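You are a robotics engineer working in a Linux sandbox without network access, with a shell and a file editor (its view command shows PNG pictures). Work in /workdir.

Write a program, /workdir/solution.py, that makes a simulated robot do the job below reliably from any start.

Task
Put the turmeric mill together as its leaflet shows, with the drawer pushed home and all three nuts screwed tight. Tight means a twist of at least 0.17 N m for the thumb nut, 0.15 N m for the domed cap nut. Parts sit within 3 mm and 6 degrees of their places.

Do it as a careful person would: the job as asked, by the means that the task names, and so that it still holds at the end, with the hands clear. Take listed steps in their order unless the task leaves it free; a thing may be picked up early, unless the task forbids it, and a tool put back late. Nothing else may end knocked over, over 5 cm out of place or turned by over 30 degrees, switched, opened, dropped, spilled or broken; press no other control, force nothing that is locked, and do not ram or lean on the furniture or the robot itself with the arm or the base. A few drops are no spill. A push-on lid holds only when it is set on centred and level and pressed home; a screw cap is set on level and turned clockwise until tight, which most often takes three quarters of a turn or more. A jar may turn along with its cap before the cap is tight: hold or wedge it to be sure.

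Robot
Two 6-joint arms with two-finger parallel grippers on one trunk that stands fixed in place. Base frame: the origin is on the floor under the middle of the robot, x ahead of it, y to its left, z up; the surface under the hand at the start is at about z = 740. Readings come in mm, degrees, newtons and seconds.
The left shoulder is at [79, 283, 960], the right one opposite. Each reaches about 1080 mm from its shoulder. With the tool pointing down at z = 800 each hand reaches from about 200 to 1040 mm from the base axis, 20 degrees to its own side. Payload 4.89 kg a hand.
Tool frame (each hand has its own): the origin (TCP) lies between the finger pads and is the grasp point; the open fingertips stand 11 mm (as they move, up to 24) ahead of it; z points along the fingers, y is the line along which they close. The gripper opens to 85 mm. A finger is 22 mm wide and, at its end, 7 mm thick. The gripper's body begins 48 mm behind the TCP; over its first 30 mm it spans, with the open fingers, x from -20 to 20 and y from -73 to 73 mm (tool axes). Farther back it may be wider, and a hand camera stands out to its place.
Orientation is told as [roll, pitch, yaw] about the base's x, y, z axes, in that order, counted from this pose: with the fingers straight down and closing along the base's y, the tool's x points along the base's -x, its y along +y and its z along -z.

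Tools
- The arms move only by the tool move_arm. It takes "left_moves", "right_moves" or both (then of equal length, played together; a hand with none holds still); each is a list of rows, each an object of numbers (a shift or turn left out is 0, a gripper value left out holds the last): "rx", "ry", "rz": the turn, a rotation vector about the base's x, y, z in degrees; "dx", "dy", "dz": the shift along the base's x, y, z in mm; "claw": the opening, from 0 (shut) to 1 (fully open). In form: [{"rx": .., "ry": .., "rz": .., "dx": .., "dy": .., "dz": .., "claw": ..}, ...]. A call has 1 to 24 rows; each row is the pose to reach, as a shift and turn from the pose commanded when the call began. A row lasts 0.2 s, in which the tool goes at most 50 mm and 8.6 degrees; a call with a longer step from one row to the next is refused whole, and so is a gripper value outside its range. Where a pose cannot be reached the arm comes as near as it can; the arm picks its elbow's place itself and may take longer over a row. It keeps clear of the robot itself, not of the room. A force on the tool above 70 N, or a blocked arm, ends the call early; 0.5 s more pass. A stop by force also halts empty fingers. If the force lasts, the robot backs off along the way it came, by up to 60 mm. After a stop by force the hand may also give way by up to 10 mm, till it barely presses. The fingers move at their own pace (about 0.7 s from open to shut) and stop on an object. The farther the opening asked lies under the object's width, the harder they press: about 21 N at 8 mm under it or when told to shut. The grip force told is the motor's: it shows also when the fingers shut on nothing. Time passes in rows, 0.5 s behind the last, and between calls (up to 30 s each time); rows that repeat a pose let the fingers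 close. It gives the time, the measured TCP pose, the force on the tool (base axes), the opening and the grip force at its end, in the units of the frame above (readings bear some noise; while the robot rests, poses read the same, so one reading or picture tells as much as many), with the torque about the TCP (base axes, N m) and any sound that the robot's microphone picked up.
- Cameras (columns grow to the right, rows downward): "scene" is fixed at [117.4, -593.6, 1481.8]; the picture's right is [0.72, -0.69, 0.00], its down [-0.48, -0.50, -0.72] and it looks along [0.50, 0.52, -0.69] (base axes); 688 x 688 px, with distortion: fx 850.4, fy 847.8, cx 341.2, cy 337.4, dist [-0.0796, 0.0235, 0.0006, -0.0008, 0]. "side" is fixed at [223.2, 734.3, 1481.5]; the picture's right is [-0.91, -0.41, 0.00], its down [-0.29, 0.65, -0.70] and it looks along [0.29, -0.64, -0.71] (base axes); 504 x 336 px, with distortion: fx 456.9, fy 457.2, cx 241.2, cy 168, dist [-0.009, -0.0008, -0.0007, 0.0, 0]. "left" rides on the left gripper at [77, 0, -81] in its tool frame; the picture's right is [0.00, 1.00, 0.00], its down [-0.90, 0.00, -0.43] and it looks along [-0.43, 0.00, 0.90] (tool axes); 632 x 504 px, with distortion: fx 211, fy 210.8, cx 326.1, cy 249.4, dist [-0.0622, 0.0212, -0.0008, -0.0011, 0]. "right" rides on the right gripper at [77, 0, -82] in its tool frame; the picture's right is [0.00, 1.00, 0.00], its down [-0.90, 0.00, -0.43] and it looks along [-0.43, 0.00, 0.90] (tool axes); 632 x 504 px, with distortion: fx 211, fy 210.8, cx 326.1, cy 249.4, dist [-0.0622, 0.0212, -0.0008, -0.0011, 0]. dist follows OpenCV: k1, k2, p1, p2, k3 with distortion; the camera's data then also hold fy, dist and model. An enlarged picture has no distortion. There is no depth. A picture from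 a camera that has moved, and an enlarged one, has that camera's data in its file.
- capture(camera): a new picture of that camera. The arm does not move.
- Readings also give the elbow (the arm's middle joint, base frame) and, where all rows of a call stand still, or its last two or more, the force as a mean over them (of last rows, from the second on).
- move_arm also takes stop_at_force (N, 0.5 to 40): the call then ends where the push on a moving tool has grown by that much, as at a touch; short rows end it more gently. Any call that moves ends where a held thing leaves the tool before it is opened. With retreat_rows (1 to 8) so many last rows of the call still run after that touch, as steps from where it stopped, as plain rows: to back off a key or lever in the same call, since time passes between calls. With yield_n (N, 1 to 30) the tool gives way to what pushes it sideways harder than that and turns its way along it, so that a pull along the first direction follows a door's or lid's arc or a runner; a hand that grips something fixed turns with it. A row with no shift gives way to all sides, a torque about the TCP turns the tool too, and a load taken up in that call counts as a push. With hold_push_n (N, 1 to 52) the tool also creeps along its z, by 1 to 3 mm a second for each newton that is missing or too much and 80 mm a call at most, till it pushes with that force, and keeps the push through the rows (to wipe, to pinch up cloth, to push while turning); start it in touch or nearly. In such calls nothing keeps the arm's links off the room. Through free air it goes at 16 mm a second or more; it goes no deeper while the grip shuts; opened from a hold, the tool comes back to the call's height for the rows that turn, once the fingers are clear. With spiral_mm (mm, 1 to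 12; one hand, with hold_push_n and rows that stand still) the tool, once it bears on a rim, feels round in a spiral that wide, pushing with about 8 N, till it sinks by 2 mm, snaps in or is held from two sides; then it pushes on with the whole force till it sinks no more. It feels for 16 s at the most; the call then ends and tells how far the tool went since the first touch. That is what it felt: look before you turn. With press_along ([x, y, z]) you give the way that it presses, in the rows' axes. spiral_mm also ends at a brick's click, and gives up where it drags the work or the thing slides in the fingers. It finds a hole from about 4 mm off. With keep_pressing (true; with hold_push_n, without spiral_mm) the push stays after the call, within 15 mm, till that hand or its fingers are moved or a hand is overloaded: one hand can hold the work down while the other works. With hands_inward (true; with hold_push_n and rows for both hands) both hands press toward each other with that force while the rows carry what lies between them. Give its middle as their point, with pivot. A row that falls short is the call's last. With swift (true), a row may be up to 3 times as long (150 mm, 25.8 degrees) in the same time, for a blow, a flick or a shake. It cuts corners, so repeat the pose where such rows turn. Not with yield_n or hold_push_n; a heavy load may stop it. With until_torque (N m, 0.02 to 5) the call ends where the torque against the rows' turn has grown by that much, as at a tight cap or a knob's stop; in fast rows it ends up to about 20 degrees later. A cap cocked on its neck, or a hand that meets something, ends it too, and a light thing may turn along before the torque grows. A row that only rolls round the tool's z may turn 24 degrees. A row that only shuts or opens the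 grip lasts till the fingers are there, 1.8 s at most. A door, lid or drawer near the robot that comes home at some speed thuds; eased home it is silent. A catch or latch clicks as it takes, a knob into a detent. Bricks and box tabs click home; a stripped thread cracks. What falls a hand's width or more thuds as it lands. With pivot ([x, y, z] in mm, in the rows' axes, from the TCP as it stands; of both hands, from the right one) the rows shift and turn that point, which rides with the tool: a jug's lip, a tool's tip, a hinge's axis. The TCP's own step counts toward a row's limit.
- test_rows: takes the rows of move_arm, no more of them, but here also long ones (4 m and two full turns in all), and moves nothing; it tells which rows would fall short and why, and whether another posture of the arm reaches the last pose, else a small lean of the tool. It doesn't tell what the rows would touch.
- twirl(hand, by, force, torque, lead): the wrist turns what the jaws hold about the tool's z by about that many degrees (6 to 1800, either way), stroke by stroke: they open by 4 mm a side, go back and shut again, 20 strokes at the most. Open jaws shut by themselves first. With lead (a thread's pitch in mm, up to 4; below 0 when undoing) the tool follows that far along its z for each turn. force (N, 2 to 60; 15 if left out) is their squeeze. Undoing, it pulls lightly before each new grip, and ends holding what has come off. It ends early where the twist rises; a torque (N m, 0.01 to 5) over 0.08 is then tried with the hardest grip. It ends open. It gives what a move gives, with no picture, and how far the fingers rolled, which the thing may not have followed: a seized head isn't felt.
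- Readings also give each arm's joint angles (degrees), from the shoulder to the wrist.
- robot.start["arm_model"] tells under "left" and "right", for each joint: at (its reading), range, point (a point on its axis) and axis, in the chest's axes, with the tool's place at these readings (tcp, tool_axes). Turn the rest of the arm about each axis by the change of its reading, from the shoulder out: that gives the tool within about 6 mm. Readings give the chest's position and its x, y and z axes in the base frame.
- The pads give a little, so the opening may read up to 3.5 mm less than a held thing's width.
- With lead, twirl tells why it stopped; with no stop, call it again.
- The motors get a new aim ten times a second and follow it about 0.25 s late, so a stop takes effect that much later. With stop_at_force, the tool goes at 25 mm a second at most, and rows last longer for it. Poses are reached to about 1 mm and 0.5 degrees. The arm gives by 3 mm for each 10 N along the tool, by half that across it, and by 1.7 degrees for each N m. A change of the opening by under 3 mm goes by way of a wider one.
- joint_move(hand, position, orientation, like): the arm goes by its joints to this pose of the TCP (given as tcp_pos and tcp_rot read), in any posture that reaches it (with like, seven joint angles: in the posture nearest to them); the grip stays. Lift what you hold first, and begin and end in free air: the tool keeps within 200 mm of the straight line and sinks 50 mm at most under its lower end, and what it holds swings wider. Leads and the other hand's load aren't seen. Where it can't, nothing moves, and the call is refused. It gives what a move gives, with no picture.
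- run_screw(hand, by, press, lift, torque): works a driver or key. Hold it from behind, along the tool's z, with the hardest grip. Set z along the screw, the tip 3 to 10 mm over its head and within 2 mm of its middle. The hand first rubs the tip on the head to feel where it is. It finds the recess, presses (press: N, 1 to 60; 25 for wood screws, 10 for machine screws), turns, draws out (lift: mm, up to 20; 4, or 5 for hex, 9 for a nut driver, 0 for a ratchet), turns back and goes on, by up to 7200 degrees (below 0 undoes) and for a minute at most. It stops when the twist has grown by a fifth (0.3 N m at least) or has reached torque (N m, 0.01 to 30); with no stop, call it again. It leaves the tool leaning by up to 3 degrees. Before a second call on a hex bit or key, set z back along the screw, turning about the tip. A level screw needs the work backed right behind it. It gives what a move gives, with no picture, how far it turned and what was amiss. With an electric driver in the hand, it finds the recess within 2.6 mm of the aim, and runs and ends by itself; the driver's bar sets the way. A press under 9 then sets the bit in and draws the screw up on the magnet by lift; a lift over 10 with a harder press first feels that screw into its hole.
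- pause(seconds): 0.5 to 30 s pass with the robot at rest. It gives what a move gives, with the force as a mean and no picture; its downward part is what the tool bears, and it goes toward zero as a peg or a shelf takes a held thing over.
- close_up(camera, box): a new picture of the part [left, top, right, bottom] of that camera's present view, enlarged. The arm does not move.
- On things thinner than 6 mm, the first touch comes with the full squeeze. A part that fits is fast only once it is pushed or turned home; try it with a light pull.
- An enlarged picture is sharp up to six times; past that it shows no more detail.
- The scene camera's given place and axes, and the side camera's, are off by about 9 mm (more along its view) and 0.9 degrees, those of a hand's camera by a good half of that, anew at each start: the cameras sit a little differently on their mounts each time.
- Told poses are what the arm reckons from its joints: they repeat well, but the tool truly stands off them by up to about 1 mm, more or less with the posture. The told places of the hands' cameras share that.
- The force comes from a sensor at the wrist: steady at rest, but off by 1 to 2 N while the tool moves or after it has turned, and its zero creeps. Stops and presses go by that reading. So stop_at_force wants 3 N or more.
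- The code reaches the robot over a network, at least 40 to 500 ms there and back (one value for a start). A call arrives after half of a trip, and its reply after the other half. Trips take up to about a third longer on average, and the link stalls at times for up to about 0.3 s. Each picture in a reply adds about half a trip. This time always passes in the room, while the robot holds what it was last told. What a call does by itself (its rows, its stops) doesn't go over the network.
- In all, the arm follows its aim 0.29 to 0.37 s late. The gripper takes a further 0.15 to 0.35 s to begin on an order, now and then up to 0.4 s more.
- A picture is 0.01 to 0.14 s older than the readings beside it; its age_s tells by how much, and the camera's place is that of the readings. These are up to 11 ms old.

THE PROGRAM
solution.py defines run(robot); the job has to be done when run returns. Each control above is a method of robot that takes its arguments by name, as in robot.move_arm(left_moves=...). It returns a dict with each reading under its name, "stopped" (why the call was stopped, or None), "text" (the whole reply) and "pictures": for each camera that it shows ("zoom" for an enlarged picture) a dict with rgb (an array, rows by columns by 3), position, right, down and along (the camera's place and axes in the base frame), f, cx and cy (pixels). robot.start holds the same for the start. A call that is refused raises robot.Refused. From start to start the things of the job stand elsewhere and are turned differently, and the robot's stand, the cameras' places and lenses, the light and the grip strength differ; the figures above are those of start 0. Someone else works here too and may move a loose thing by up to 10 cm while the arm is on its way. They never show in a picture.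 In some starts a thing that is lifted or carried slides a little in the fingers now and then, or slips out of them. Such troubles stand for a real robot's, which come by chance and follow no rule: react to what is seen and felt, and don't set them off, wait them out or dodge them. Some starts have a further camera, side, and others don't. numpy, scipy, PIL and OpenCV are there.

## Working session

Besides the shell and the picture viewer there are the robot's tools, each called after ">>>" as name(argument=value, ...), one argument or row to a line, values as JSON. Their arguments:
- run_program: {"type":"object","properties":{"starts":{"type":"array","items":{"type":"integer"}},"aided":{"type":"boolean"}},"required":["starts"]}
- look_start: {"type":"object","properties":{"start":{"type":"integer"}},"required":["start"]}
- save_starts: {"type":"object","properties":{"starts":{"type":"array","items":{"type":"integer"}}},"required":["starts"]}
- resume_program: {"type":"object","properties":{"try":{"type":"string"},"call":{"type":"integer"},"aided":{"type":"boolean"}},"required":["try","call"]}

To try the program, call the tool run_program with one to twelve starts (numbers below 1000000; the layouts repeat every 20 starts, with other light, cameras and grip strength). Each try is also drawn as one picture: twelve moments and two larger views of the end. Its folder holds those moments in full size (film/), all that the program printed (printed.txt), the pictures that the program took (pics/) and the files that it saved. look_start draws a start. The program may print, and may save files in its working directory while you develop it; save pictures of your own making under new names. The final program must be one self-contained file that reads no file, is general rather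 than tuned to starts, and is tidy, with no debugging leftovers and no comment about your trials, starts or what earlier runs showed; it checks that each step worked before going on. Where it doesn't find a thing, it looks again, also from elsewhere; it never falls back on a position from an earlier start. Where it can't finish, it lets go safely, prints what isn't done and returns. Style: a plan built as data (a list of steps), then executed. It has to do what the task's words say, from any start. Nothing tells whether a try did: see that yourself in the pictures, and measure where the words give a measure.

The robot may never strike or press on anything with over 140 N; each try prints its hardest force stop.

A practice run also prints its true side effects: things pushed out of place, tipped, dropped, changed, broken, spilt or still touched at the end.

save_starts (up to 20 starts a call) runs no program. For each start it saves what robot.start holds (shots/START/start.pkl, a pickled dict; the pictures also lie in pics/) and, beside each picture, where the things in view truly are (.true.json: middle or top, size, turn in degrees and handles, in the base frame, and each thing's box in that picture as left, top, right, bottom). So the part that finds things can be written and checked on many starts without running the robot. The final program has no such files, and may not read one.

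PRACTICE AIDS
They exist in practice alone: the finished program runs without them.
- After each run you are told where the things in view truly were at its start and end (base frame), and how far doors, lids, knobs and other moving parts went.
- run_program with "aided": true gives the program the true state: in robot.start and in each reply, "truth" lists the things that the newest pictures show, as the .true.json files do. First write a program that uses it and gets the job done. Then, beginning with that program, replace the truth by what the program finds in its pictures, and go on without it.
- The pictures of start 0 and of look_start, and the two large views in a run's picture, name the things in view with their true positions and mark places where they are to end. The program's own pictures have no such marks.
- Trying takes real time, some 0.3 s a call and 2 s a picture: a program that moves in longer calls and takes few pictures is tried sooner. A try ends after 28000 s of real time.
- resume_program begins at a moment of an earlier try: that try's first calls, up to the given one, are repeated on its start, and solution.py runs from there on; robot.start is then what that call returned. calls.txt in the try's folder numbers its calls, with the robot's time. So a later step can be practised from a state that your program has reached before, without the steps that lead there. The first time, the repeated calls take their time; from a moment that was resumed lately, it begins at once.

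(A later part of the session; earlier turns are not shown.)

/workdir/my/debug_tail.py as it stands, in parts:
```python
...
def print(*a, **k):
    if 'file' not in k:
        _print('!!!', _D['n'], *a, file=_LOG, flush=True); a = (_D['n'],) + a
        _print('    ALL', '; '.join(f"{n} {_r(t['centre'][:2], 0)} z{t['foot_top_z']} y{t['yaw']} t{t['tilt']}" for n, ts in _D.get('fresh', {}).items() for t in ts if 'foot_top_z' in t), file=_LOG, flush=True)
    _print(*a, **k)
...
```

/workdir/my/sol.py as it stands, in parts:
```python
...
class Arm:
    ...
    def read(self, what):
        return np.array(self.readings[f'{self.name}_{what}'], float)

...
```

>>> run_program(
  starts=[22,40,41,42,43,44,45,46,47,48,49,50],
  aided=true,
)

```text
start 22: the program ran to its end; ended at 956 s after 441 calls; force stops 0; side effects: none; picture: runs/020_start22/film.png
truly, at the start (base frame, mm): mill box middle [649.0, -73.0, 787.0], turned -92.0 degrees; mill drawer middle [523.0, 80.0, 761.0], turned -103.0 degrees; ring burr middle [790.0, -34.0, 755.0], turned 120.0 degrees; burr shaft middle [730.0, 87.0, 803.0], turned -88.0 degrees; mill hopper middle [708.0, -275.0, 766.0], turned -93.0 degrees; hopper lid middle [552.0, 232.0, 753.0], turned -168.0 degrees; grind collar middle [802.0, 109.0, 746.0], turned -23.0 degrees; mill crank middle [831.0, -215.0, 758.0], turned -113.0 degrees; thumb nut middle [495.0, -290.0, 748.0], turned -5.0 degrees; thumb nut middle [561.0, -223.0, 748.0], turned -71.0 degrees; domed cap nut middle [510.0, -115.0, 750.0], turned -145.0 degrees; day turntable middle [690.0, -475.0, 767.0], turned -90.0 degrees
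truly, at the end (base frame, mm): mill box middle [649.0, -73.0, 787.0], turned -92.0 degrees; mill drawer middle [617.0, -71.0, 773.0], turned -92.0 degrees; ring burr middle [649.0, -73.0, 815.0], turned 118.0 degrees; burr shaft middle [650.0, -73.0, 863.0], turned 56.0 degrees; mill hopper middle [649.0, -73.0, 844.0], turned -93.0 degrees; hopper lid middle [650.0, -73.0, 876.0], turned -174.0 degrees; grind collar middle [650.0, -73.0, 896.0], turned -26.0 degrees; mill crank middle [647.0, -111.0, 922.0], turned -94.0 degrees; thumb nut middle [595.0, -15.0, 830.0], turned -4.0 degrees; thumb nut middle [703.0, -131.0, 830.0], turned 128.0 degrees; domed cap nut middle [650.0, -73.0, 924.0], turned -22.0 degrees; day turntable middle [690.0, -475.0, 767.0], turned -90.0 degrees; carousel foot middle [690.0, -690.0, 815.0], turned -90.0 degrees
30 Could not slide the drawer in: the cap nut has slipped out of the fingers.
43 Could not slide the drawer in: the drawer has slipped out of the fingers.
310 Could not put the crank on: the crank has slipped out of the fingers.
352 Could not screw the cap nut tight: the cap nut has slid in the fingers.
441 The mill is put together.

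start 40: the program ran to its end; ended at 1125 s after 499 calls; force stops 0; side effects: none; picture: runs/020_start40/film.png
truly, at the start (base frame, mm): mill box middle [568.0, -17.0, 787.0], turned -97.0 degrees; mill drawer middle [603.0, 161.0, 761.0], turned -9.0 degrees; ring burr middle [437.0, 213.0, 755.0], turned 56.0 degrees; burr shaft middle [729.0, 121.0, 803.0], turned -95.0 degrees; mill hopper middle [541.0, -196.0, 766.0], turned -96.0 degrees; hopper lid middle [547.0, 312.0, 753.0], turned 160.0 degrees; grind collar middle [708.0, 204.0, 746.0], turned -127.0 degrees; mill crank middle [701.0, -150.0, 758.0], turned 114.0 degrees; thumb nut middle [357.0, -22.0, 748.0], turned 46.0 degrees; thumb nut middle [415.0, -140.0, 748.0], turned 44.0 degrees; domed cap nut middle [446.0, 17.0, 750.0], turned -54.0 degrees; compress cloth middle [773.0, 625.0, 749.0], its own corners [[662.0, 769.0, 741.0], [856.0, 767.0, 744.0], [868.0, 497.0, 741.0], [669.0, 489.0, 741.0]], 45% lying open; mill leaflet middle [874.0, -99.0, 873.0], turned -92.0 degrees
truly, at the end (base frame, mm): mill box middle [568.0, -18.0, 787.0], turned -97.0 degrees; mill drawer middle [536.0, -14.0, 773.0], turned -97.0 degrees; ring burr middle [568.0, -18.0, 815.0], turned 49.0 degrees; burr shaft middle [569.0, -17.0, 863.0], turned 58.0 degrees; mill hopper middle [568.0, -17.0, 844.0], turned -97.0 degrees; hopper lid middle [569.0, -17.0, 876.0], turned 153.0 degrees; grind collar middle [568.0, -17.0, 896.0], turned -134.0 degrees; mill crank middle [564.0, -55.0, 922.0], turned -97.0 degrees; thumb nut middle [519.0, 45.0, 830.0], turned 22.0 degrees; thumb nut middle [617.0, -80.0, 830.0], turned -133.0 degrees; domed cap nut middle [569.0, -17.0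, 924.0], turned 1.0 degrees; day turntable middle [590.0, -425.0, 767.0], turned -90.0 degrees; carousel foot middle [590.0, -640.0, 815.0], turned -90.0 degrees; bearing ring middle [725.0, -515.0, 746.0], turned -90.0 degrees; column sleeve middle [722.0, -592.0, 764.0], turned -90.0 degrees; ginger shot bottle middle [615.0, -768.0, 782.0], turned -99.0 degrees
319 Could not screw the cap nut tight: the cap nut has slipped out of the fingers.
377 Could not screw the cap nut tight: the cap nut has slid in the fingers.
388 Could not screw the cap nut tight: the cap nut has slipped out of the fingers.
499 The mill is put together.

start 41: the program ran to its end; ended at 1138 s after 528 calls; force stops 0; side effects: none; picture: runs/020_start41/film.png
truly, at the start (base frame, mm): mill box middle [606.0, -118.0, 787.0], turned -94.0 degrees; mill drawer middle [636.0, 84.0, 761.0], turned -75.0 degrees; ring burr middle [755.0, 79.0, 755.0], turned -18.0 degrees; burr shaft middle [777.0, -25.0, 803.0], turned -71.0 degrees; mill hopper middle [646.0, -311.0, 766.0], turned -92.0 degrees; hopper lid middle [389.0, 64.0, 753.0], turned -94.0 degrees; grind collar middle [422.0, -142.0, 746.0], turned -90.0 degrees; mill crank middle [753.0, -231.0, 758.0], turned -86.0 degrees; thumb nut middle [721.0, -8.0, 748.0], turned -147.0 degrees; thumb nut middle [722.0, -88.0, 748.0], turned -50.0 degrees; domed cap nut middle [486.0, -241.0, 750.0], turned -75.0 degrees; day turntable middle [640.0, -525.0, 767.0], turned -90.0 degrees; bearing ring middle [775.0, -615.0, 746.0], turned -90.0 degrees; column sleeve middle [772.0, -692.0, 764.0], turned -90.0 degrees; mill leaflet middle [924.0, -115.0, 873.0], turned -90.0 degrees
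truly, at the end (base frame, mm): mill box middle [606.0, -118.0, 787.0], turned -94.0 degrees; mill drawer middle [575.0, -115.0, 773.0], turned -94.0 degrees; ring burr middle [606.0, -118.0, 815.0], turned -22.0 degrees; burr shaft middle [607.0, -117.0, 863.0], turned 26.0 degrees; mill hopper middle [607.0, -119.0, 844.0], turned 86.0 degrees; hopper lid middle [606.0, -117.0, 876.0], turned -99.0 degrees; grind collar middle [606.0, -117.0, 896.0], turned -104.0 degrees; mill crank middle [602.0, -156.0, 922.0], turned -96.0 degrees; thumb nut middle [555.0, -58.0, 830.0], turned 11.0 degrees; thumb nut middle [658.0, -178.0, 830.0], turned -55.0 degrees; domed cap nut middle [606.0, -117.0, 924.0], turned -133.0 degrees; day turntable middle [640.0, -525.0, 767.0], turned -90.0 degrees; carousel foot middle [640.0, -740.0, 815.0], turned -90.0 degrees
103 Could not stand the burr shaft in it: the burr shaft did not go in.
114 Could not stand the burr shaft in it: the burr shaft has slid in the fingers.
176 Could not set the hopper on its studs: the hopper did not go in.
283 Could not screw the second thumb nut tight: the thumb nut has slipped out of the fingers.
528 The mill is put together.

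start 42: the program ran to its end; ended at 1001 s after 471 calls; force stops 0; side effects: none; picture: runs/020_start42/film.png
truly, at the start (base frame, mm): mill box middle [649.0, -73.0, 787.0], turned -92.0 degrees; mill drawer middle [523.0, 80.0, 761.0], turned -103.0 degrees; ring burr middle [790.0, -34.0, 755.0], turned 120.0 degrees; burr shaft middle [730.0, 87.0, 803.0], turned -88.0 degrees; mill hopper middle [708.0, -275.0, 766.0], turned -93.0 degrees; hopper lid middle [552.0, 232.0, 753.0], turned -168.0 degrees; grind collar middle [802.0, 109.0, 746.0], turned -23.0 degrees; mill crank middle [831.0, -215.0, 758.0], turned -113.0 degrees; thumb nut middle [495.0, -290.0, 748.0], turned -5.0 degrees; thumb nut middle [561.0, -223.0, 748.0], turned -71.0 degrees; domed cap nut middle [510.0, -115.0, 750.0], turned -145.0 degrees; day turntable middle [690.0, -475.0, 767.0], turned -90.0 degrees
truly, at the end (base frame, mm): mill box middle [649.0, -73.0, 787.0], turned -92.0 degrees; mill drawer middle [617.0, -72.0, 773.0], turned -92.0 degrees; ring burr middle [649.0, -73.0, 815.0], turned 122.0 degrees; burr shaft middle [648.0, -73.0, 863.0], turned 155.0 degrees; mill hopper middle [649.0, -72.0, 844.0], turned -92.0 degrees; hopper lid middle [649.0, -73.0, 876.0], turned -171.0 degrees; grind collar middle [649.0, -73.0, 896.0], turned -27.0 degrees; mill crank middle [648.0, -111.0, 922.0], turned -91.0 degrees; thumb nut middle [595.0, -15.0, 830.0], turned -27.0 degrees; thumb nut middle [703.0, -131.0, 830.0], turned 128.0 degrees; domed cap nut middle [648.0, -73.0, 924.0], turned 27.0 degrees; day turntable middle [690.0, -475.0, 767.0], turned -90.0 degrees; carousel foot middle [690.0, -690.0, 815.0], turned -90.0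 degrees
40 Could not slide the drawer in: the drawer has slipped out of the fingers.
57 Could not slide the drawer in: the drawer caught on the box.
68 Could not slide the drawer in: the drawer has slid in the fingers.
78 Could not slide the drawer in: the drawer has slipped out of the fingers.
111 Could not set the ring burr in: the ring burr has slid in the fingers.
471 The mill is put together.

start 43: the program ran to its end; ended at 977 s after 421 calls; force stops 0; side effects: none; picture: runs/020_start43/film.png
truly, at the start (base frame, mm): mill box middle [668.0, -110.0, 787.0], turned -103.0 degrees; mill drawer middle [703.0, 63.0, 761.0], turned 167.0 degrees; ring burr middle [491.0, -2.0, 755.0], turned -20.0 degrees; burr shaft middle [807.0, -51.0, 803.0], turned -121.0 degrees; mill hopper middle [702.0, -303.0, 766.0], turned -90.0 degrees; hopper lid middle [675.0, 197.0, 753.0], turned -154.0 degrees; grind collar middle [578.0, 79.0, 746.0], turned -53.0 degrees; mill crank middle [818.0, -227.0, 758.0], turned -76.0 degrees; thumb nut middle [550.0, -337.0, 748.0], turned -21.0 degrees; thumb nut middle [498.0, -175.0, 748.0], turned 51.0 degrees; domed cap nut middle [519.0, -71.0, 750.0], turned 166.0 degrees; day turntable middle [690.0, -525.0, 767.0], turned -90.0 degrees
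truly, at the end (base frame, mm): mill box middle [668.0, -110.0, 787.0], turned -103.0 degrees; mill drawer middle [637.0, -102.0, 773.0], turned -103.0 degrees; ring burr middle [668.0, -110.0, 815.0], turned -18.0 degrees; burr shaft middle [667.0, -110.0, 863.0], turned -3.0 degrees; mill hopper middle [667.0, -109.0, 844.0], turned -103.0 degrees; hopper lid middle [668.0, -109.0, 876.0], turned -151.0 degrees; grind collar middle [667.0, -109.0, 896.0], turned -51.0 degrees; mill crank middle [658.0, -147.0, 922.0], turned -105.0 degrees; thumb nut middle [626.0, -43.0, 830.0], turned -31.0 degrees; thumb nut middle [710.0, -177.0, 830.0], turned -129.0 degrees; domed cap nut middle [668.0, -110.0, 924.0], turned -141.0 degrees; day turntable middle [690.0, -525.0, 767.0], turned -90.0 degrees
421 The mill is put together.

start 44: the program ran to its end; ended at 987 s after 439 calls; force stops 0; side effects: none; picture: runs/020_start44/film.png
truly, at the start (base frame, mm): mill box middle [663.0, -31.0, 787.0], turned -89.0 degrees; mill drawer middle [542.0, 275.0, 761.0], turned 164.0 degrees; ring burr middle [703.0, 189.0, 755.0], turned 44.0 degrees; burr shaft middle [798.0, 71.0, 803.0], turned -68.0 degrees; mill hopper middle [707.0, -199.0, 766.0], turned -90.0 degrees; hopper lid middle [482.0, 100.0, 753.0], turned -71.0 degrees; grind collar middle [760.0, 325.0, 746.0], turned -42.0 degrees; mill crank middle [820.0, -206.0, 758.0], turned 79.0 degrees; thumb nut middle [776.0, -12.0, 748.0], turned 120.0 degrees; thumb nut middle [518.0, 1.0, 748.0], turned -77.0 degrees; domed cap nut middle [511.0, -66.0, 750.0], turned -15.0 degrees; day turntable middle [690.0, -425.0, 767.0], turned -90.0 degrees
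truly, at the end (base frame, mm): mill box middle [663.0, -31.0, 787.0], turned -89.0 degrees; mill drawer middle [631.0, -31.0, 773.0], turned -89.0 degrees; ring burr middle [663.0, -31.0, 815.0], turned 46.0 degrees; burr shaft middle [663.0, -30.0, 863.0], turned -38.0 degrees; mill hopper middle [663.0, -30.0, 844.0], turned -89.0 degrees; hopper lid middle [663.0, -31.0, 876.0], turned -70.0 degrees; grind collar middle [663.0, -31.0, 896.0], turned -41.0 degrees; mill crank middle [662.0, -68.0, 922.0], turned -92.0 degrees; thumb nut middle [720.0, -85.0, 830.0], turned 104.0 degrees; thumb nut middle [606.0, 24.0, 830.0], turned -112.0 degrees; domed cap nut middle [663.0, -30.0, 924.0], turned -41.0 degrees; day turntable middle [690.0, -425.0, 767.0], turned -90.0 degrees; carousel foot middle [690.0, -640.0, 815.0], turned -90.0 degrees
439 The mill is put together.

start 45: the program ran to its end; ended at 1268 s after 696 calls; force stops 0; side effects: none; picture: runs/020_start45/film.png
truly, at the start (base frame, mm): mill box middle [643.0, 107.0, 787.0], turned -86.0 degrees; mill drawer middle [424.0, 183.0, 761.0], turned 29.0 degrees; ring burr middle [649.0, 448.0, 755.0], turned -37.0 degrees; burr shaft middle [784.0, 242.0, 803.0], turned -60.0 degrees; mill hopper middle [697.0, -92.0, 766.0], turned -73.0 degrees; hopper lid middle [553.0, 272.0, 753.0], turned -115.0 degrees; grind collar middle [757.0, 361.0, 746.0], turned -43.0 degrees; mill crank middle [448.0, 32.0, 758.0], turned 88.0 degrees; thumb nut middle [818.0, 59.0, 748.0], turned -134.0 degrees; thumb nut middle [527.0, -208.0, 748.0], turned -178.0 degrees; domed cap nut middle [817.0, -94.0, 750.0], turned 4.0 degrees; day turntable middle [690.0, -325.0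, 767.0], turned -90.0 degrees
truly, at the end (base frame, mm): mill box middle [643.0, 107.0, 787.0], turned -87.0 degrees; mill drawer middle [611.0, 106.0, 773.0], turned -87.0 degrees; ring burr middle [642.0, 107.0, 815.0], turned -34.0 degrees; burr shaft middle [642.0, 107.0, 863.0], turned 72.0 degrees; mill hopper middle [642.0, 108.0, 844.0], turned -86.0 degrees; hopper lid middle [642.0, 107.0, 876.0], turned -111.0 degrees; grind collar middle [642.0, 107.0, 896.0], turned -39.0 degrees; mill crank middle [643.0, 69.0, 922.0], turned -89.0 degrees; thumb nut middle [702.0, 54.0, 830.0], turned -30.0 degrees; thumb nut middle [583.0, 159.0, 830.0], turned -139.0 degrees; domed cap nut middle [642.0, 107.0, 924.0], turned 132.0 degrees; carousel foot middle [690.0, -540.0, 815.0], turned -90.0 degrees; day turntable middle [690.0, -325.0, 767.0], turned -90.0 degrees; ginger shot bottle middle [715.0, -668.0, 782.0], turned -99.0 degrees
176 Could not screw the second thumb nut tight: the thumb nut has slipped out of the fingers.
293 Could not put the crank on: the crank has slipped out of the fingers.
307 Could not put the crank on: the crank has slipped out of the fingers.
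696 The mill is put together.

start 46: the program ran to its end; ended at 1043 s after 478 calls; force stops 0; side effects: none; picture: runs/020_start46/film.png
truly, at the start (base frame, mm): mill box middle [631.0, -25.0, 787.0], turned -83.0 degrees; mill drawer middle [532.0, 115.0, 761.0], turned -88.0 degrees; ring burr middle [515.0, 218.0, 755.0], turned 79.0 degrees; burr shaft middle [751.0, 136.0, 803.0], turned -80.0 degrees; mill hopper middle [592.0, -217.0, 766.0], turned -76.0 degrees; hopper lid middle [557.0, 322.0, 753.0], turned 87.0 degrees; grind collar middle [769.0, -6.0, 746.0], turned 151.0 degrees; mill crank middle [731.0, -191.0, 758.0], turned -106.0 degrees; thumb nut middle [413.0, -176.0, 748.0], turned 156.0 degrees; thumb nut middle [471.0, -33.0, 748.0], turned 36.0 degrees; domed cap nut middle [395.0, -283.0, 750.0], turned -134.0 degrees; day turntable middle [640.0, -425.0, 767.0], turned -90.0 degrees; bearing ring middle [775.0, -515.0, 746.0], turned -90.0 degrees
truly, at the end (base frame, mm): mill box middle [631.0, -25.0, 787.0], turned -83.0 degrees; mill drawer middle [600.0, -29.0, 773.0], turned -83.0 degrees; ring burr middle [632.0, -24.0, 815.0], turned 85.0 degrees; burr shaft middle [631.0, -25.0, 863.0], turned 63.0 degrees; mill hopper middle [632.0, -24.0, 844.0], turned -83.0 degrees; hopper lid middle [631.0, -25.0, 876.0], turned 94.0 degrees; grind collar middle [631.0, -25.0, 896.0], turned 159.0 degrees; mill crank middle [634.0, -63.0, 922.0], turned -86.0 degrees; thumb nut middle [693.0, -74.0, 830.0], turned -6.0 degrees; thumb nut middle [569.0, 24.0, 830.0], turned 45.0 degrees; domed cap nut middle [631.0, -25.0, 924.0], turned 37.0 degrees; day turntable middle [640.0, -425.0, 767.0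], turned -90.0 degrees; carousel foot middle [640.0, -640.0, 815.0], turned -90.0 degrees; bearing ring middle [775.0, -515.0, 746.0], turned -90.0 degrees; column sleeve middle [772.0, -592.0, 764.0], turned -90.0 degrees
73 Could not stand the burr shaft in it: the burr shaft has slid in the fingers.
84 Could not stand the burr shaft in it: the burr shaft has slid in the fingers.
95 Could not stand the burr shaft in it: the burr shaft has slid in the fingers.
106 Could not stand the burr shaft in it: the burr shaft has slid in the fingers.
478 The mill is put together.

start 47: the program ran to its end; ended at 917 s after 389 calls; force stops 0; side effects: none; picture: runs/020_start47/film.png
truly, at the start (base frame, mm): mill box middle [543.0, 41.0, 787.0], turned -98.0 degrees; mill drawer middle [581.0, 227.0, 761.0], turned 15.0 degrees; ring burr middle [474.0, 250.0, 755.0], turned 53.0 degrees; burr shaft middle [665.0, 34.0, 803.0], turned -92.0 degrees; mill hopper middle [589.0, -161.0, 766.0], turned -77.0 degrees; hopper lid middle [591.0, 367.0, 753.0], turned -128.0 degrees; grind collar middle [332.0, 173.0, 746.0], turned -152.0 degrees; mill crank middle [700.0, 240.0, 758.0], turned 117.0 degrees; thumb nut middle [715.0, -233.0, 748.0], turned -28.0 degrees; thumb nut middle [702.0, -46.0, 748.0], turned -106.0 degrees; domed cap nut middle [477.0, -205.0, 750.0], turned 78.0 degrees; day turntable middle [590.0, -375.0, 767.0], turned -90.0 degrees; bearing ring middle [725.0, -465.0, 746.0], turned -90.0 degrees; mill leaflet middle [864.0, 71.0, 873.0], turned -94.0 degrees; column sleeve middle [722.0, -542.0, 764.0], turned -90.0 degrees
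truly, at the end (base frame, mm): mill box middle [543.0, 41.0, 787.0], turned -98.0 degrees; mill drawer middle [512.0, 46.0, 773.0], turned -98.0 degrees; ring burr middle [543.0, 41.0, 815.0], turned 60.0 degrees; burr shaft middle [544.0, 42.0, 863.0], turned -67.0 degrees; mill hopper middle [543.0, 42.0, 844.0], turned -99.0 degrees; hopper lid middle [544.0, 41.0, 876.0], turned -123.0 degrees; grind collar middle [544.0, 41.0, 896.0], turned -145.0 degrees; mill crank middle [538.0, 4.0, 922.0], turned -98.0 degrees; thumb nut middle [496.0, 105.0, 830.0], turned -38.0 degrees; thumb nut middle [590.0, -22.0, 830.0], turned 86.0 degrees; domed cap nut middle [544.0, 42.0, 924.0], turned 89.0 degrees; day turntable middle [590.0, -375.0, 767.0], turned -90.0 degrees; carousel foot middle [590.0, -590.0, 815.0], turned -90.0 degrees; column sleeve middle [722.0, -542.0, 764.0], turned -90.0 degrees; ginger shot bottle middle [615.0, -718.0, 782.0], turned -99.0 degrees; bearing ring middle [725.0, -465.0, 746.0], turned -90.0 degrees
389 The mill is put together.

start 48: the program ran to its end; ended at 1912 s after 875 calls; force stops 0; side effects: none; picture: runs/020_start48/film.png
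truly, at the start (base frame, mm): mill box middle [654.0, 14.0, 787.0], turned -90.0 degrees; mill drawer middle [463.0, 13.0, 761.0], turned -66.0 degrees; ring burr middle [661.0, 195.0, 755.0], turned -168.0 degrees; burr shaft middle [788.0, 94.0, 803.0], turned -95.0 degrees; mill hopper middle [653.0, -159.0, 766.0], turned -90.0 degrees; hopper lid middle [778.0, 376.0, 753.0], turned 42.0 degrees; grind collar middle [584.0, 366.0, 746.0], turned 114.0 degrees; mill crank middle [798.0, -31.0, 758.0], turned 110.0 degrees; thumb nut middle [787.0, -148.0, 748.0], turned 49.0 degrees; thumb nut middle [517.0, -123.0, 748.0], turned 85.0 degrees; domed cap nut middle [523.0, -200.0, 750.0], turned -7.0 degrees; day turntable middle [690.0, -375.0, 767.0], turned -90.0 degrees; bearing ring middle [825.0, -465.0, 746.0], turned -90.0 degrees; carousel foot middle [690.0, -590.0, 815.0], turned -90.0 degrees; column sleeve middle [822.0, -542.0, 764.0], turned -90.0 degrees
truly, at the end (base frame, mm): mill box middle [654.0, 14.0, 787.0], turned -90.0 degrees; mill drawer middle [622.0, 14.0, 773.0], turned -90.0 degrees; ring burr middle [654.0, 14.0, 815.0], turned -167.0 degrees; burr shaft middle [653.0, 13.0, 863.0], turned -117.0 degrees; mill hopper middle [654.0, 14.0, 844.0], turned -90.0 degrees; hopper lid middle [654.0, 13.0, 876.0], turned 35.0 degrees; grind collar middle [654.0, 13.0, 896.0], turned 114.0 degrees; mill crank middle [652.0, -26.0, 922.0], turned -92.0 degrees; thumb nut middle [597.0, 69.0, 830.0], turned 63.0 degrees; thumb nut middle [710.0, -42.0, 830.0], turned -100.0 degrees; domed cap nut middle [653.0, 13.0, 924.0], turned -50.0 degrees; day turntable middle [690.0, -375.0, 767.0], turned -90.0 degrees; carousel foot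 middle [690.0, -590.0, 815.0], turned -90.0 degrees; ginger shot bottle middle [715.0, -718.0, 782.0], turned -99.0 degrees
34 Could not slide the drawer in: the drawer has slipped out of the fingers.
48 Could not slide the drawer in: the drawer has slid in the fingers.
264 Could not put the lid on: the lid has slipped out of the fingers.
311 Could not put the crank on: the crank has slipped out of the fingers.
875 The mill is put together.

start 49: the program ran to its end; ended at 971 s after 397 calls; force stops 0; side effects: none; picture: runs/020_start49/film.png
truly, at the start (base frame, mm): mill box middle [467.0, -67.0, 787.0], turned -88.0 degrees; mill drawer middle [540.0, 65.0, 761.0], turned 88.0 degrees; ring burr middle [429.0, 231.0, 755.0], turned 155.0 degrees; burr shaft middle [647.0, -3.0, 803.0], turned -69.0 degrees; mill hopper middle [648.0, -264.0, 766.0], turned -105.0 degrees; hopper lid middle [574.0, 230.0, 753.0], turned 108.0 degrees; grind collar middle [411.0, 144.0, 746.0], turned 84.0 degrees; mill crank middle [711.0, -104.0, 758.0], turned -98.0 degrees; thumb nut middle [636.0, 96.0, 748.0], turned 66.0 degrees; thumb nut middle [490.0, -175.0, 748.0], turned -61.0 degrees; domed cap nut middle [533.0, -243.0, 750.0], turned -62.0 degrees; mill leaflet middle [873.0, -126.0, 873.0], turned -88.0 degrees; day turntable middle [590.0, -475.0, 767.0], turned -90.0 degrees; bearing ring middle [725.0, -565.0, 746.0], turned -90.0 degrees
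truly, at the end (base frame, mm): mill box middle [467.0, -67.0, 787.0], turned -89.0 degrees; mill drawer middle [435.0, -68.0, 773.0], turned -89.0 degrees; ring burr middle [467.0, -67.0, 815.0], turned 156.0 degrees; burr shaft middle [466.0, -67.0, 863.0], turned 83.0 degrees; mill hopper middle [467.0, -67.0, 844.0], turned -89.0 degrees; hopper lid middle [467.0, -67.0, 876.0], turned 109.0 degrees; grind collar middle [467.0, -66.0, 896.0], turned 85.0 degrees; mill crank middle [467.0, -105.0, 922.0], turned -89.0 degrees; thumb nut middle [410.0, -12.0, 830.0], turned 52.0 degrees; thumb nut middle [524.0, -121.0, 830.0], turned 17.0 degrees; domed cap nut middle [466.0, -67.0, 924.0], turned 37.0 degrees; day turntable middle [590.0, -475.0, 767.0], turned -90.0 degrees; carousel foot middle [590.0, -690.0, 815.0], turned -90.0 degrees; bearing ring middle [725.0, -565.0, 746.0], turned -90.0 degrees; column sleeve middle [722.0, -642.0, 764.0], turned -90.0 degrees; compress cloth middle [772.0, 575.0, 749.0], its own corners [[662.0, 719.0, 741.0], [856.0, 717.0, 744.0], [868.0, 447.0, 741.0], [669.0, 439.0, 741.0]], 45% lying open
397 The mill is put together.

start 50: the program ran to its end; ended at 1098 s after 427 calls; force stops 0; side effects: none; picture: runs/020_start50/film.png
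truly, at the start (base frame, mm): mill box middle [459.0, -49.0, 787.0], turned 72.0 degrees; mill drawer middle [642.0, 54.0, 761.0], turned 113.0 degrees; ring burr middle [786.0, 136.0, 755.0], turned -92.0 degrees; burr shaft middle [751.0, 47.0, 803.0], turned -110.0 degrees; mill hopper middle [623.0, -314.0, 766.0], turned -82.0 degrees; hopper lid middle [508.0, 151.0, 753.0], turned 16.0 degrees; grind collar middle [653.0, -53.0, 746.0], turned 177.0 degrees; mill crank middle [746.0, -321.0, 758.0], turned -80.0 degrees; thumb nut middle [440.0, -268.0, 748.0], turned 99.0 degrees; thumb nut middle [535.0, -457.0, 748.0], turned 31.0 degrees; domed cap nut middle [488.0, -375.0, 750.0], turned -119.0 degrees; day turntable middle [690.0, -525.0, 767.0], turned -90.0 degrees; bearing ring middle [825.0, -615.0, 746.0], turned -90.0 degrees; carousel foot middle [690.0, -740.0, 815.0], turned -90.0 degrees
truly, at the end (base frame, mm): mill box middle [459.0, -49.0, 787.0], turned 72.0 degrees; mill drawer middle [489.0, -59.0, 773.0], turned 72.0 degrees; ring burr middle [459.0, -49.0, 815.0], turned -95.0 degrees; burr shaft middle [459.0, -49.0, 863.0], turned 111.0 degrees; mill hopper middle [459.0, -48.0, 844.0], turned -108.0 degrees; hopper lid middle [459.0, -49.0, 876.0], turned 14.0 degrees; grind collar middle [459.0, -49.0, 896.0], turned 86.0 degrees; mill crank middle [470.0, -13.0, 922.0], turned 73.0 degrees; thumb nut middle [496.0, -119.0, 830.0], turned -108.0 degrees; thumb nut middle [423.0, 21.0, 830.0], turned 68.0 degrees; domed cap nut middle [459.0, -49.0, 924.0], turned 36.0 degrees; day turntable middle [690.0, -525.0, 767.0], turned -90.0 degrees
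276 Could not put the collar on: the collar has slid in the fingers.
427 The mill is put together.
```

```bash
cd /workdir/my; cat lg.sh strokes.py | head -40; for s in 45 48 40; do grep -E '^###|^!!!' ../runs/020_start$s/log.txt | tail -9 | cut -c1-110; done
```

```text
#!/bin/bash
# lg.sh RUN from to : compact log
awk -v a=$2 -v b=$3 '{ if ($1 ~ /^[0-9]+$/) n=$1; if (n>=a && n<=b) print }' /workdir/runs/$1/log.txt | grep -v "^[0-9]* close_up" | sed -E "s/\['stopped in row ([0-9]+)[^:]*: (the [a-z]+).*/r\1 \2/; s/\{'stop_at_force': ([0-9.]+)\}/sf\1/; s/\{'until_torque': ([0-9.]+)\}/ut\1/; s/, /,/g; s/  +/ /g; s/(<[a-z_]+<[a-z_]+)<[a-z_]+/\1/" | cut -c1-${4:-200}
import re,sys,numpy as np
what=sys.argv[1]
for run in sys.argv[2:]:
    print('==',run); out=[]; step=''; L=open(f'/workdir/runs/{run}/log.txt').read().split('\n')
    for i,l in enumerate(L):
        if l.startswith('###'):
            if out: print(' '.join(out))
            out=[]; step=l
        m=re.match(r"(\d+) ([\d.]+) [lr] (\S+) (\d+) (\{.*?\})? ?(\[.*?\]) (\[.*?\]) F (\[.*?\]) T (\[.*?\]) w (\S+) (\S+) (STOP)?",l)
        if not m: continue
        n,t,kind,rows,kw,p,r,F,T,w,g,st=m.groups(); Tz=round(eval(T)[2]*100)
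        if what=='w':
            if 'wrench' in kind: out.append(f"{Tz}" if float(w)<28 else f"({Tz})" if ('left' in l or True) and (kind.startswith('open') or l.split()[2]==hand) else '')
            elif st and 'torque' in (kw or ''): hand=l.split()[2]; out.append(f"\n  {n} g{float(g):.0f} ut{eval(kw)['until_torque']:.2f} {Tz}:")
        elif ('cap' in step or 'point' in step or 'hand_over' in kind) and float(w)<28:
            t=[x for x in L[i+1:i+3] if x.startswith('      T')]
            v=re.findall(r'(shaft|crank|p nut) (\S+) z(\d+) t(\d+)',t[0]) if t else []
            d={a:(int(b),int(c),int(e)) for a,b,c,e in v}
            if len(d)==3: out.append(f"{'w' if 'wrench' in kind else 'P' if 'point' in step else ''}{(d['shaft'][0]-d['crank'][0])%360}/{d['p nut'][1]-900}")
    print(' '.join(out))
### put the lid on @call 256 clock 541.8 cpu 24
### put the collar on @call 272 clock 575.0 cpu 24
### put the crank on @call 285 clock 601.7 cpu 25
!!! 293 Could not put the crank on: the crank has slipped out of the fingers.
!!! 307 Could not put the crank on: the crank has slipped out of the fingers.
### screw the cap nut tight @call 331 clock 720.0 cpu 42
### point the crank as the leaflet shows @call 674 clock 1220.8 cpu 44
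### take the hands clear @call 693 clock 1261.2 cpu 45
!!! 696 The mill is put together.
### put the lid on @call 256 clock 653.9 cpu 32
!!! 264 Could not put the lid on: the lid has slipped out of the fingers.
### put the collar on @call 290 clock 734.8 cpu 34
### put the crank on @call 304 clock 770.3 cpu 35
!!! 311 Could not put the crank on: the crank has slipped out of the fingers.
### screw the cap nut tight @call 343 clock 876.7 cpu 43
### point the crank as the leaflet shows @call 853 clock 1857.3 cpu 45
### take the hands clear @call 872 clock 1904.2 cpu 46
!!! 875 The mill is put together.
### put the collar on @call 265 clock 555.1 cpu 29
### put the crank on @call 279 clock 583.2 cpu 30
### screw the cap nut tight @call 313 clock 664.4 cpu 38
!!! 319 Could not screw the cap nut tight: the cap nut has slipped out of the fingers.
!!! 377 Could not screw the cap nut tight: the cap nut has slid in the fingers.
!!! 388 Could not screw the cap nut tight: the cap nut has slipped out of the fingers.
### point the crank as the leaflet shows @call 484 clock 1097.6 cpu 50
### take the hands clear @call 496 clock 1118.2 cpu 51
!!! 499 The mill is put together.
```

```bash
cd /workdir/my; python3 strokes.py c 020_start45 020_start48 | cut -c1-2500; bash lg.sh 020_start45 322 345 170
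```

```text
== 020_start45
213/-160
84/19 85/19 85/19 w78/19 w71/19 w64/19 w56/19 w50/19 w44/19 w37/19 w32/19 w27/19 w20/19 w13/19 w6/19 w359/19 w352/19 w345/19 w339/19 w333/19 w328/19 w321/19 w314/19 w307/19 w299/19 w293/19 w287/19 w279/19 160/19 161/19 161/19 w154/19 w152/19 w151/19 w150/19 w148/19 w146/19 68/19 68/19 68/19 w59/19 w51/19 w42/19 w36/19 w33/19 w30/19 271/18 271/18 271/18 w267/18 w260/18 w253/18 w246/18 w239/18 w233/18 w227/18 w220/18 w216/18 w214/18 w213/18 w213/18 w212/18 w211/18 w211/18 w210/18 w209/18 w208/18 w206/18 w202/18 w194/18 w187/18 w178/18 w170/18 w161/18 87/18 87/18 87/18 w81/18 w75/18 w70/18 w62/18 w56/18 w50/18 w43/18 w37/18 w35/18 w34/18 w33/18 w33/18 w32/18 w32/17 w31/17 w30/17 w30/17 w29/17 w28/17 w25/17 w19/17 w12/17 w5/17 w1/17 w354/17 238/17 239/17 239/17 w230/17 w222/17 w215/17 w213/17 w209/17 w205/17 66/17 66/17 66/17 w59/17 w52/17 w44/17 w38/17 w35/17 w34/17 334/16 335/16 335/16 w331/16 w330/16 w327/16 w321/16 w315/16 w308/16 211/16 212/16 212/16 w210/16 w209/16 w209/16 w208/16 w207/16 w206/16 w202/16 w196/16 w190/16 w184/16 w178/16 w172/16 w166/16 w160/16 w156/16 w154/16 w152/16 w152/16 w151/16 w150/16 w149/16 w148/16 w148/16 w145/16 w139/16 344/15 344/15 344/15 w337/15 w333/15 w331/15 w328/15 w325/15 w319/15 w313/15 w305/15 w298/15 w291/15 w285/15 w278/15 w274/15 w271/15 w270/15 w265/15 w259/15 w252/15 w245/15 w238/15 w230/15 w223/15 w217/15 w213/15 w211/15 125/15 125/15 125/15 w119/15 w111/15 w104/15 w96/15 w94/15 w93/15 27/15 27/15 27/15 w23/15 w17/15 w10/15 w3/15 w357/15 w350/15 317/14 319/14 319/14 w314/14 w310/14 w305/14 w301/14 w296/14 w290/14 199/14 199/14 199/14 w191/14 w185/14 w180/14 w176/14 w171/14 w165/14 160/13 161/13 161/13 w161/13 w161/13 w161/13 w161/13 w161/13 w161/13 w161/13 w161/13 w161/13 w161/13
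P161/13 P160/13

== 020_start48
175/-160
60/19 60/19 60/19 w52/19 w46/19 w39/19 w33/19 w28/19 w21/19 w12/19 w4/19 w356/19 w350/19 w345/19 w339/19 w334/19 w328/19 w322/19 w314/19 w306/19 w298/19 w293/19 w289/19 w286/19 w281/19 w279/19 w276/19 w271/19 179/19 179/19 179/19 w170/19 w163/19 w154/19 w148/19 w140/19 w134/19 w127/19 w120/19 w114/19 w109/19 w102/19 w95/19 w90/19 w84/19 w77/19 w71/19 w63/19 w58/19 w50/19 w44/19 w38/19 w32/19 w28/19 w23/19 w16/19 280/18 280/18 280/18 w275/18 w269/18 w263/18 w256/18 w250/18 w245/18 w238/18 w231/18 w225/18 w219/18 w213/18 w207/18 w201/18 w195/18 w189/18 w182/18 w175/18 w169/18 w164/18 w159/18 w154/18 w147/18 w141/18 w135/18 w130/18 28/18 28/18 28/18 w21/18 w14/18 w7/18 w0/18 w351/18 w343/18 225/18 225/18 225/18 w218/18 w210/18 w204/18 w198/18 w192/18 w185/18 58/18 59/18 59/18 w50/18 w42/18 w35/18 w28/18 w20/18 w14/18 236/17 236/17 236/17 w227/17 w219/17 w212/17 w204/17 w196/17 w187/17 55/17 56/17 56/17 w47/17 w38/17 w30/17 w23/17 w16/17 w10/17 219/17 219/17 219/17 w213/17 w207/17 w202/17 w195/17 w188/17 w182/17 34/17 34/17 34/17 w27/17 w20/17 w13/17 w6/17 w0/17 w351/17 w344/17 w337/17 w331/17 w326/17 w317/17 w309/17 w300/17 w291/17 w283/17 w274/17 w266/17 w257/17 w248/17 w239/17 w230/17 w221/17 w212/18 w203/18 w194/18 51/17 51/17 51/17 w42/17 w35/17 w30/17 w23/17 w16/17 w8/17 215/17 216/17 216/17 w210/17 w205/17 w198/17 w191/17 w185/17 w179/17 44/16 45/16 45/16 w37/16 w29/16 w20/16 w12/16 w3/16 w354/16 236/16 237/16 237/16 w230/16 w223/16 w216/16 w210/16 w205/16 w200/16 64/16 64/16 64/16 w56/16 w48/16 w41/16 w33/16 w27/16 w19/16 270/16 270/16 270/16 w265/16 w256/16 w248/16 w239/16 w231/16 w222/16 126/16 127/16 127/16 w118/16 w110/16 w103/16 w95/16 w89/16 w81/16 344/15 344/15 344/15 w338/15 w330/15 w322/15 w315/15 w310/15 w304/15 w298/15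 w293/15 w287/15 w283/15 w278/15 w273/15 w269/15 w264/15 w256/15 w251/15 w248/15 w243/15 w237/15 w232/15 w228/15 w222/15 w218/15 w211/15 w205/15 94/15 94/15 94/15 w89/15 w82/15 w74/15 w68/15 w62/15 w55/15 w49/15 w46/15 w40/15 w35/15 w32/15 w28/15 w24/15 w20/15 w15/15 w10/15 w5/15 w0/15 w356/15 w353/15 w344/15 w335/15 w326/15 w317/15 w308/15 211/14 211/14 211/14 w205/14 w197/14 w192/14 w186/14 w182/14 w177/14 70/14 71/14 71/14 w63/14 w56/14 w49/14 w43/14 w37/14 w32/14 w25/14 w17/14 w9/14 w4/14 w0/14 w356/14 w353/14 w348/14 w344/14 w340/14 w336/14 w332/14 w329/14 w325/14 w321/14 w316/14 w311/14 w308/14 w303/14 115/14 115/14 115/14 w108/14 w101/14 w95/14 w91/14 w87/14 w80/14 336/14 336/14 336/14 w336/14 w335/14 w335/13 w335/13 w33
P334/13 P335/13

 measure crank [642.7,106.0,936.0] yaw 450.5 score 0.66 ERR [-0.3,0.5,1.0] yaw 0.5 tilt 0 moved [-0.1,-0.2,0.0] 0.5
 measure box [642.2,108.0,740.4] yaw -86.5 score 0.77 ERR [-0.8,1.0,0.4] yaw 0.5 tilt 0 moved [-0.6,1.0,0.0] 0.0
323 702.5 r move<travel<insert 2 [642.2,131.8,962.9] [0.1,0.1,89.9] F [-2.2,-0.2,0.3] T [0.07,-0.3,-0.13] w 13.9 42.0 
 held ERR [0.1,0.2,0.4] yaw 0.4 tilt 0
324 707.0 r move<insert<fit_crank 18 sf3 [642.9,131.7,930.3] [0.1,0.1,89.4] F [0.6,0.3,1.6] T [-0.11,0.02,0.03] w 13.9 42.2 STOP r18 the force
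 held ERR [0.3,0.1,0.8] yaw 0.9 tilt 0
325 710.8 l move<travel<hand_over 15 [642.8,299.5,997.8] [0.3,-59.8,-90.4] F [0.3,0.6,-0.7] T [-0.13,-0.04,-0.11] w 44.9 0.1 
 T shaft -57 z800 t0 | crank 89 z903 t0 | p nut 4 z740 t0
326 712.2 l move<hand_over<fit_crank 3 [642.9,239.1,963.1] [0.2,-59.8,-90.4] F [0.4,0.9,-0.7] T [-0.12,0.0,-0.09] w 44.9 0.0 
 T shaft -57 z800 t0 | crank 89 z903 t0 | p nut 4 z740 t0
327 715.0 l move<hand_over<fit_crank 10 sf6 [643.3,196.8,938.0] [0.3,-59.8,-90.4] F [-0.4,0.4,-0.3] T [-0.06,-0.04,0.04] w 44.9 0.1 
 T shaft -57 z800 t0 | crank 89 z903 t0 | p nut 4 z740 t0
328 717.2 l shut<hand_over<fit_crank 1 [643.3,196.9,938.1] [0.0,-59.9,-90.2] F [0.1,0.2,-1.0] T [-0.18,-0.18,0.06] w 23.6 41.6 
 T shaft -57 z800 t0 | crank 90 z903 t0 | p nut 4 z740 t0
329 718.6 r open<let_go<leave 1 [642.4,132.2,930.1] [0.2,0.2,89.5] F [0.1,-0.3,0.7] T [0.06,0.02,0.01] w 32.0 0.1 
 T shaft -57 z800 t0 | crank 90 z903 t0 | p nut 4 z740 t0
330 720.0 r move<sits<leave 3 [642.5,132.4,985.4] [0.0,0.1,89.5] F [0.7,0.0,-0.2] T [-0.02,0.11,0.02] w 32.0 0.0 
 T shaft -57 z800 t0 | crank 90 z903 t0 | p nut 4 z740 t0
 measure crank [642.0,108.6,903.8] yaw 449.9 score 0.69 ERR [-1.0,1.1,0.8] yaw -0.1 tilt 0 moved [-0.2,0.5,0.0] -0.1
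### screw the cap nut tight @call 331 clock 720.0 cpu 42
332 723.6 r move<travel<pick 12 [815.3,-95.5,843.2] [0.2,-0.1,40.0] F [1.0,0.5,-0.4] T [-0.08,0.14,0.06] w 40.0 0.0 
 measure cap nut [817.1,-92.5,740.4] yaw -0.0 score 0.90 ERR [0.1,1.5,0.4] yaw 0.0 tilt 0 moved [1.7,2.4,0.0] -0.0
334 725.0 r move<pick<fetch 2 [817.1,-92.2,843.0] [0.2,-0.1,40.0] F [1.1,-0.2,0.0] T [0.01,0.17,0.06] w 40.0 0.0 
335 728.8 r move<pick<fetch 15 sf5 [817.4,-92.4,768.2] [0.2,-0.2,40.0] F [0.1,0.5,0.4] T [-0.07,0.01,0.0] w 40.0 0.2 
336 730.4 r shut<pick<fetch 1 [817.4,-92.3,768.1] [-0.3,0.0,40.0] F [-0.4,0.3,0.6] T [-0.03,-0.04,0.01] w 22.8 41.5 
337 736.0 r move<travel<insert 23 [642.3,108.4,964.0] [-0.1,0.1,147.4] F [-1.1,0.4,0.2] T [-0.01,-0.16,-0.08] w 22.8 41.8 
 held ERR [-1.5,1.3,0.2] yaw 0.0 tilt 0
 measure cap nut [642.5,108.3,936.2] yaw 107.4 score 0.96 ERR [-1.5,1.3,0.2] yaw 0.0 tilt 0 moved [0.0,0.0,0.0] 0.0
 measure box [641.4,108.1,740.4] yaw -86.5 score 0.75 ERR [-1.6,1.1,0.4] yaw 0.5 tilt 0 moved [-0.8,0.2,0.0] 0.0
339 737.6 r move<travel<insert 2 [641.4,108.1,963.7] [-0.1,0.1,147.4] F [-0.9,0.5,0.1] T [-0.07,-0.15,-0.09] w 22.8 41.3 
 held ERR [-1.4,1.0,0.9] yaw 0.0 tilt 0
340 740.6 r move<insert<tighten 10 sf4 [641.3,108.5,947.8] [-0.1,0.1,147.4] F [0.0,0.2,0.9] T [0.06,0.01,0.03] w 22.8 42.0 STOP r10 the force
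 held ERR [-1.5,1.4,1.0] yaw 0.0 tilt 0
341 743.5 r roll<tighten<fasten_crank 11 {'until_torque': np.float64(0.18)} [641.7,107.7,947.8] [0.1,-0.2,-57.3] F [3.7,-0.5,-1.9] T [-0.02,0.35,0.12] w 22.8 41.3 STOP r1
 held ERR [-0.5,-0.1,1.0] yaw 0.0 tilt 0
 T shaft 173 z800 t0 | crank 89 z903 t1 | p nut -94 z919 t0
342 744.7 l roll<tighten<fasten_crank 0 {'seconds': 0.5} [642.8,197.5,937.9] [-0.3,-59.8,-90.3] F [-0.5,-0.3,-1.1] T [-0.1,-0.06,0.06] w 23.6 41.6 
 T shaft 174 z800 t0 | crank 89 z903 t1 | p nut -93 z919 t0
342 744.7 r roll<tighten<fasten_crank 0 {'seconds': 0.5} [641.7,107.6,947.8] [0.1,-0.2,-56.9] F [3.9,-0.4,-2.3] T [0.02,0.45,0.14] w 22.8 41.4 
 T shaft 174 z800 t0 | crank 89 z903 t1 | p nut -93 z919 t0
343 747.8 r roll<go_back<tighten 10 [641.9,107.8,947.8] [0.2,-0.4,147.3] F [-0.3,0.2,-0.2] T [-0.04,-0.02,-0.01] w 32.8 0.0 
 T shaft 173 z800 t0 | crank 89 z903 t1 | p nut -94 z919 t0
344 749.4 r move<go_back<tighten 4 [641.8,108.4,940.5] [-0.2,-0.1,147.2] F [0.0,0.1,0.0] T [0.0,0.02,-0.01] w 32.8 0.1 
345 750.5 l twist<wrench<tighten 0 {'seconds': 0.5} [642.9,197.3,937.9] [-0.3,-59.8,-90.3] F [-0.1,-0.9,-1.5] T [-0.15,-0.06,0.06] w 23.6 41.9 
345 750.5 r twist<wrench<tighten 0 {'seconds': 0.5} [641.8,108.3,940.4] [-0.2,-0.1,147.2] F [-0.2,0.2,0.2] T [0.0,-0.01,-0.02] w 32.8 0.0 
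```

```bash
cd /workdir/my; for d in ../runs/01[5679]_* ../runs/020_*; do r=$(basename $d); echo -n "$r "; python3 strokes.py c $r | tail -n +2 | tr '\n' ' ' | python3 -c "
import sys,re
t=sys.stdin.read().split(); t=[x for x in t if re.match(r'[wP]?\d+/\d+$',x)]
o=[]
for x in t:
    if x[0]=='w' and o and o[-1][0]=='w' and len(o)>1 and o[-2][0]=='w': o.pop()
    a,b=x.lstrip('wP').split('/'); y=x[0]*(x[0] in 'wP')+str((int(a)+30)%60-30)+'/'+b[1:]
    if not o or o[-1]!=y: o.append(y)
print(len(t),' '.join(o[:5]),'...',' '.join(o[-9:]))"; done; ls ../runs/020_start45 | head -30 | tr '\n' ' '
```

```text
015_start0 0  ... 
015_start1 0  ... 
015_start10 0  ... 
015_start15 0  ... 
016_start10 0  ... 
016_start13 0  ... 
016_start16 0  ... 
016_start2 0  ... 
016_start3 0  ... 
016_start6 0  ... 
017_start1 46 -26/9 -14/9 29/9 -19/9 18/9 ... 12/4 7/4 -15/4 18/4 29/4 7/3 w8/3 w7/3 P8/3
017_start10 33 3/9 7/9 24/9 -14/8 -18/8 ... -11/5 -6/5 -5/4 -21/4 17/4 -20/3 w-20/3 w-21/3 P-20/3
017_start11 38 -2/9 18/9 -6/9 -19/8 2/8 ... 29/4 27/4 12/4 -4/3 w-4/3 w-4/4 -4/3 w-4/3 P-4/3
017_start12 0  ... 
017_start13 42 -19/9 -28/9 -2/9 -21/9 -12/8 ... -2/5 -30/4 15/4 -28/4 12/4 -17/4 1/3 w2/3 P2/3
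017_start17 26 -28/9 19/9 12/8 -8/8 29/8 ... -6/5 27/5 -19/5 -20/4 24/4 -29/4 28/3 w28/3 P28/3
017_start3 34 -3/9 23/9 -3/8 -2/8 29/8 ... -19/5 24/4 12/4 -11/4 27/4 27/3 w27/3 w26/3 P27/3
017_start4 42 -30/9 -29/9 -4/9 2/9 26/8 ... -28/5 -9/4 3/4 -1/4 -3/4 10/4 3/3 w3/3 P3/3
017_start5 0  ... 
017_start7 0  ... 
017_start8 0  ... 
017_start9 0  ... 
019_start20 32 -5/9 6/9 -22/9 -29/8 -2/8 ... 12/5 -9/5 -28/5 -21/4 -14/4 18/4 -27/3 w-27/3 P-27/3
019_start22 0  ... 
019_start25 34 -15/9 -15/8 -15/7 -16/6 -15/6 ... -16/6 -15/6 -16/5 -16/4 -14/4 w-14/4 w-20/3 P-20/3 P-21/3
019_start26 29 -2/9 16/9 -9/8 27/8 -6/7 ... -29/6 15/5 18/5 -13/4 -27/4 -19/4 -29/3 w-29/3 P-30/3
019_start27 43 15/9 22/9 -24/9 -6/9 12/9 ... 27/5 17/5 -19/4 -14/4 -17/4 -2/3 w-2/3 w-3/3 P-3/3
019_start28 39 27/9 22/9 -5/9 -10/8 -28/8 ... 11/5 -12/4 28/4 11/4 10/4 -3/3 w-2/3 w-3/3 P-3/3
019_start32 31 13/9 -3/9 -2/9 -23/8 -24/8 ... -26/5 -22/5 -25/4 -30/4 3/4 -28/4 -10/3 w-10/3 w-11/3
019_start34 39 -28/9 -2/9 29/9 0/9 -27/9 ... -5/5 27/4 15/4 28/4 -8/4 19/3 w18/3 P18/3 P19/3
019_start35 39 13/9 19/9 -25/9 11/9 -4/9 ... -6/5 7/5 19/4 4/4 24/4 12/4 -12/3 w-12/3 P-12/3
019_start36 35 29/9 -28/9 -20/9 15/9 1/8 ... 7/5 -28/5 -18/4 -21/4 -2/4 -3/3 w-2/3 P-2/4 P-2/3
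019_start38 41 -9/9 -15/9 10/9 16/9 23/9 ... 27/5 29/4 -26/4 23/4 18/4 13/3 14/3 w13/3 P13/3
019_start39 38 -27/9 -8/9 21/9 -18/9 -6/9 ... -21/4 16/4 -16/4 -11/4 -21/3 -22/3 -21/3 w-21/3 P-21/3
020_start22 27 -25/9 -2/9 -1/8 -6/8 -30/7 ... 23/5 -7/5 0/4 -26/4 -30/3 w-30/3 w-30/4 P-30/3 P-29/3
020_start40 41 9/9 22/9 25/9 -19/9 3/9 ... -15/5 -20/5 -10/4 9/4 12/4 8/4 -26/3 w-26/3 P-25/3
020_start41 45 29/9 -21/9 -19/9 7/9 11/9 ... -7/5 21/5 -3/4 24/4 11/4 -24/4 2/3 w2/3 P2/3
020_start42 44 21/9 26/9 -2/9 19/9 -30/8 ... 1/5 5/4 -6/4 -18/4 6/3 7/3 w6/3 w7/3 P6/3
020_start43 43 -30/9 -14/9 3/9 17/9 -24/9 ... -29/4 -9/4 -18/4 -17/3 w-17/3 w-18/3 P-17/4 P-17/3 P-18/3
020_start44 45 11/9 -24/9 28/9 -9/9 11/9 ... 5/5 -23/5 -7/4 -11/4 1/4 -18/4 -6/3 w-7/3 P-6/3
020_start45 236 24/9 25/9 w18/9 w-21/9 -20/9 ... w-10/4 19/4 w11/4 w-15/4 -20/3 -19/3 w-19/3 P-19/3 P-20/3
020_start46 41 -25/9 -29/9 -16/9 14/9 -17/9 ... -30/5 -25/4 -23/4 -30/4 -1/4 29/3 w28/3 w29/3 P28/3
020_start47 32 9/9 -5/9 15/9 -3/8 18/8 ... -23/5 -8/4 18/4 14/4 -29/3 -28/3 w-28/3 w-29/4 P-29/3
020_start48 349 0/9 w-8/9 w-29/9 -1/9 w-10/9 ... w3/4 -5/4 w-12/4 w20/4 -24/4 w-24/4 w-26/3 P-26/3 P-25/3
020_start49 43 24/9 -22/9 -23/9 5/9 11/8 ... 2/5 4/4 -2/4 -29/4 22/4 -7/3 -8/3 w-8/3 P-8/3
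020_start50 50 -20/9 4/9 0/9 2/9 7/9 ... -5/4 12/4 1/4 29/4 6/4 -22/3 w-22/3 w-23/3 P-22/3
calls.txt film film.png log.txt pics printed.txt solution.py state_0_find_the_box.pkl state_10_calibrate_the_cameras.pkl state_169_screw_the_second_thumb_nut_tight.pkl state_22_find_the_front_of_the_box.pkl state_24_find_the_parts.pkl state_24_slide_the_drawer_in.pkl state_256_put_the_lid_on.pkl state_272_put_the_collar_on.pkl state_285_put_the_crank_on.pkl state_331_screw_the_cap_nut_tight.pkl state_47_push_the_drawer_home.pkl state_53_set_the_ring_burr_in.pkl state_65_stand_the_burr_shaft_in_it.pkl state_674_point_the_crank_as_the_leaflet_shows.pkl state_693_take_the_hands_clear.pkl state_78_set_the_hopper_on_its_studs.pkl state_95_screw_the_first_thumb_nut_tight.pkl views.pkl 
```

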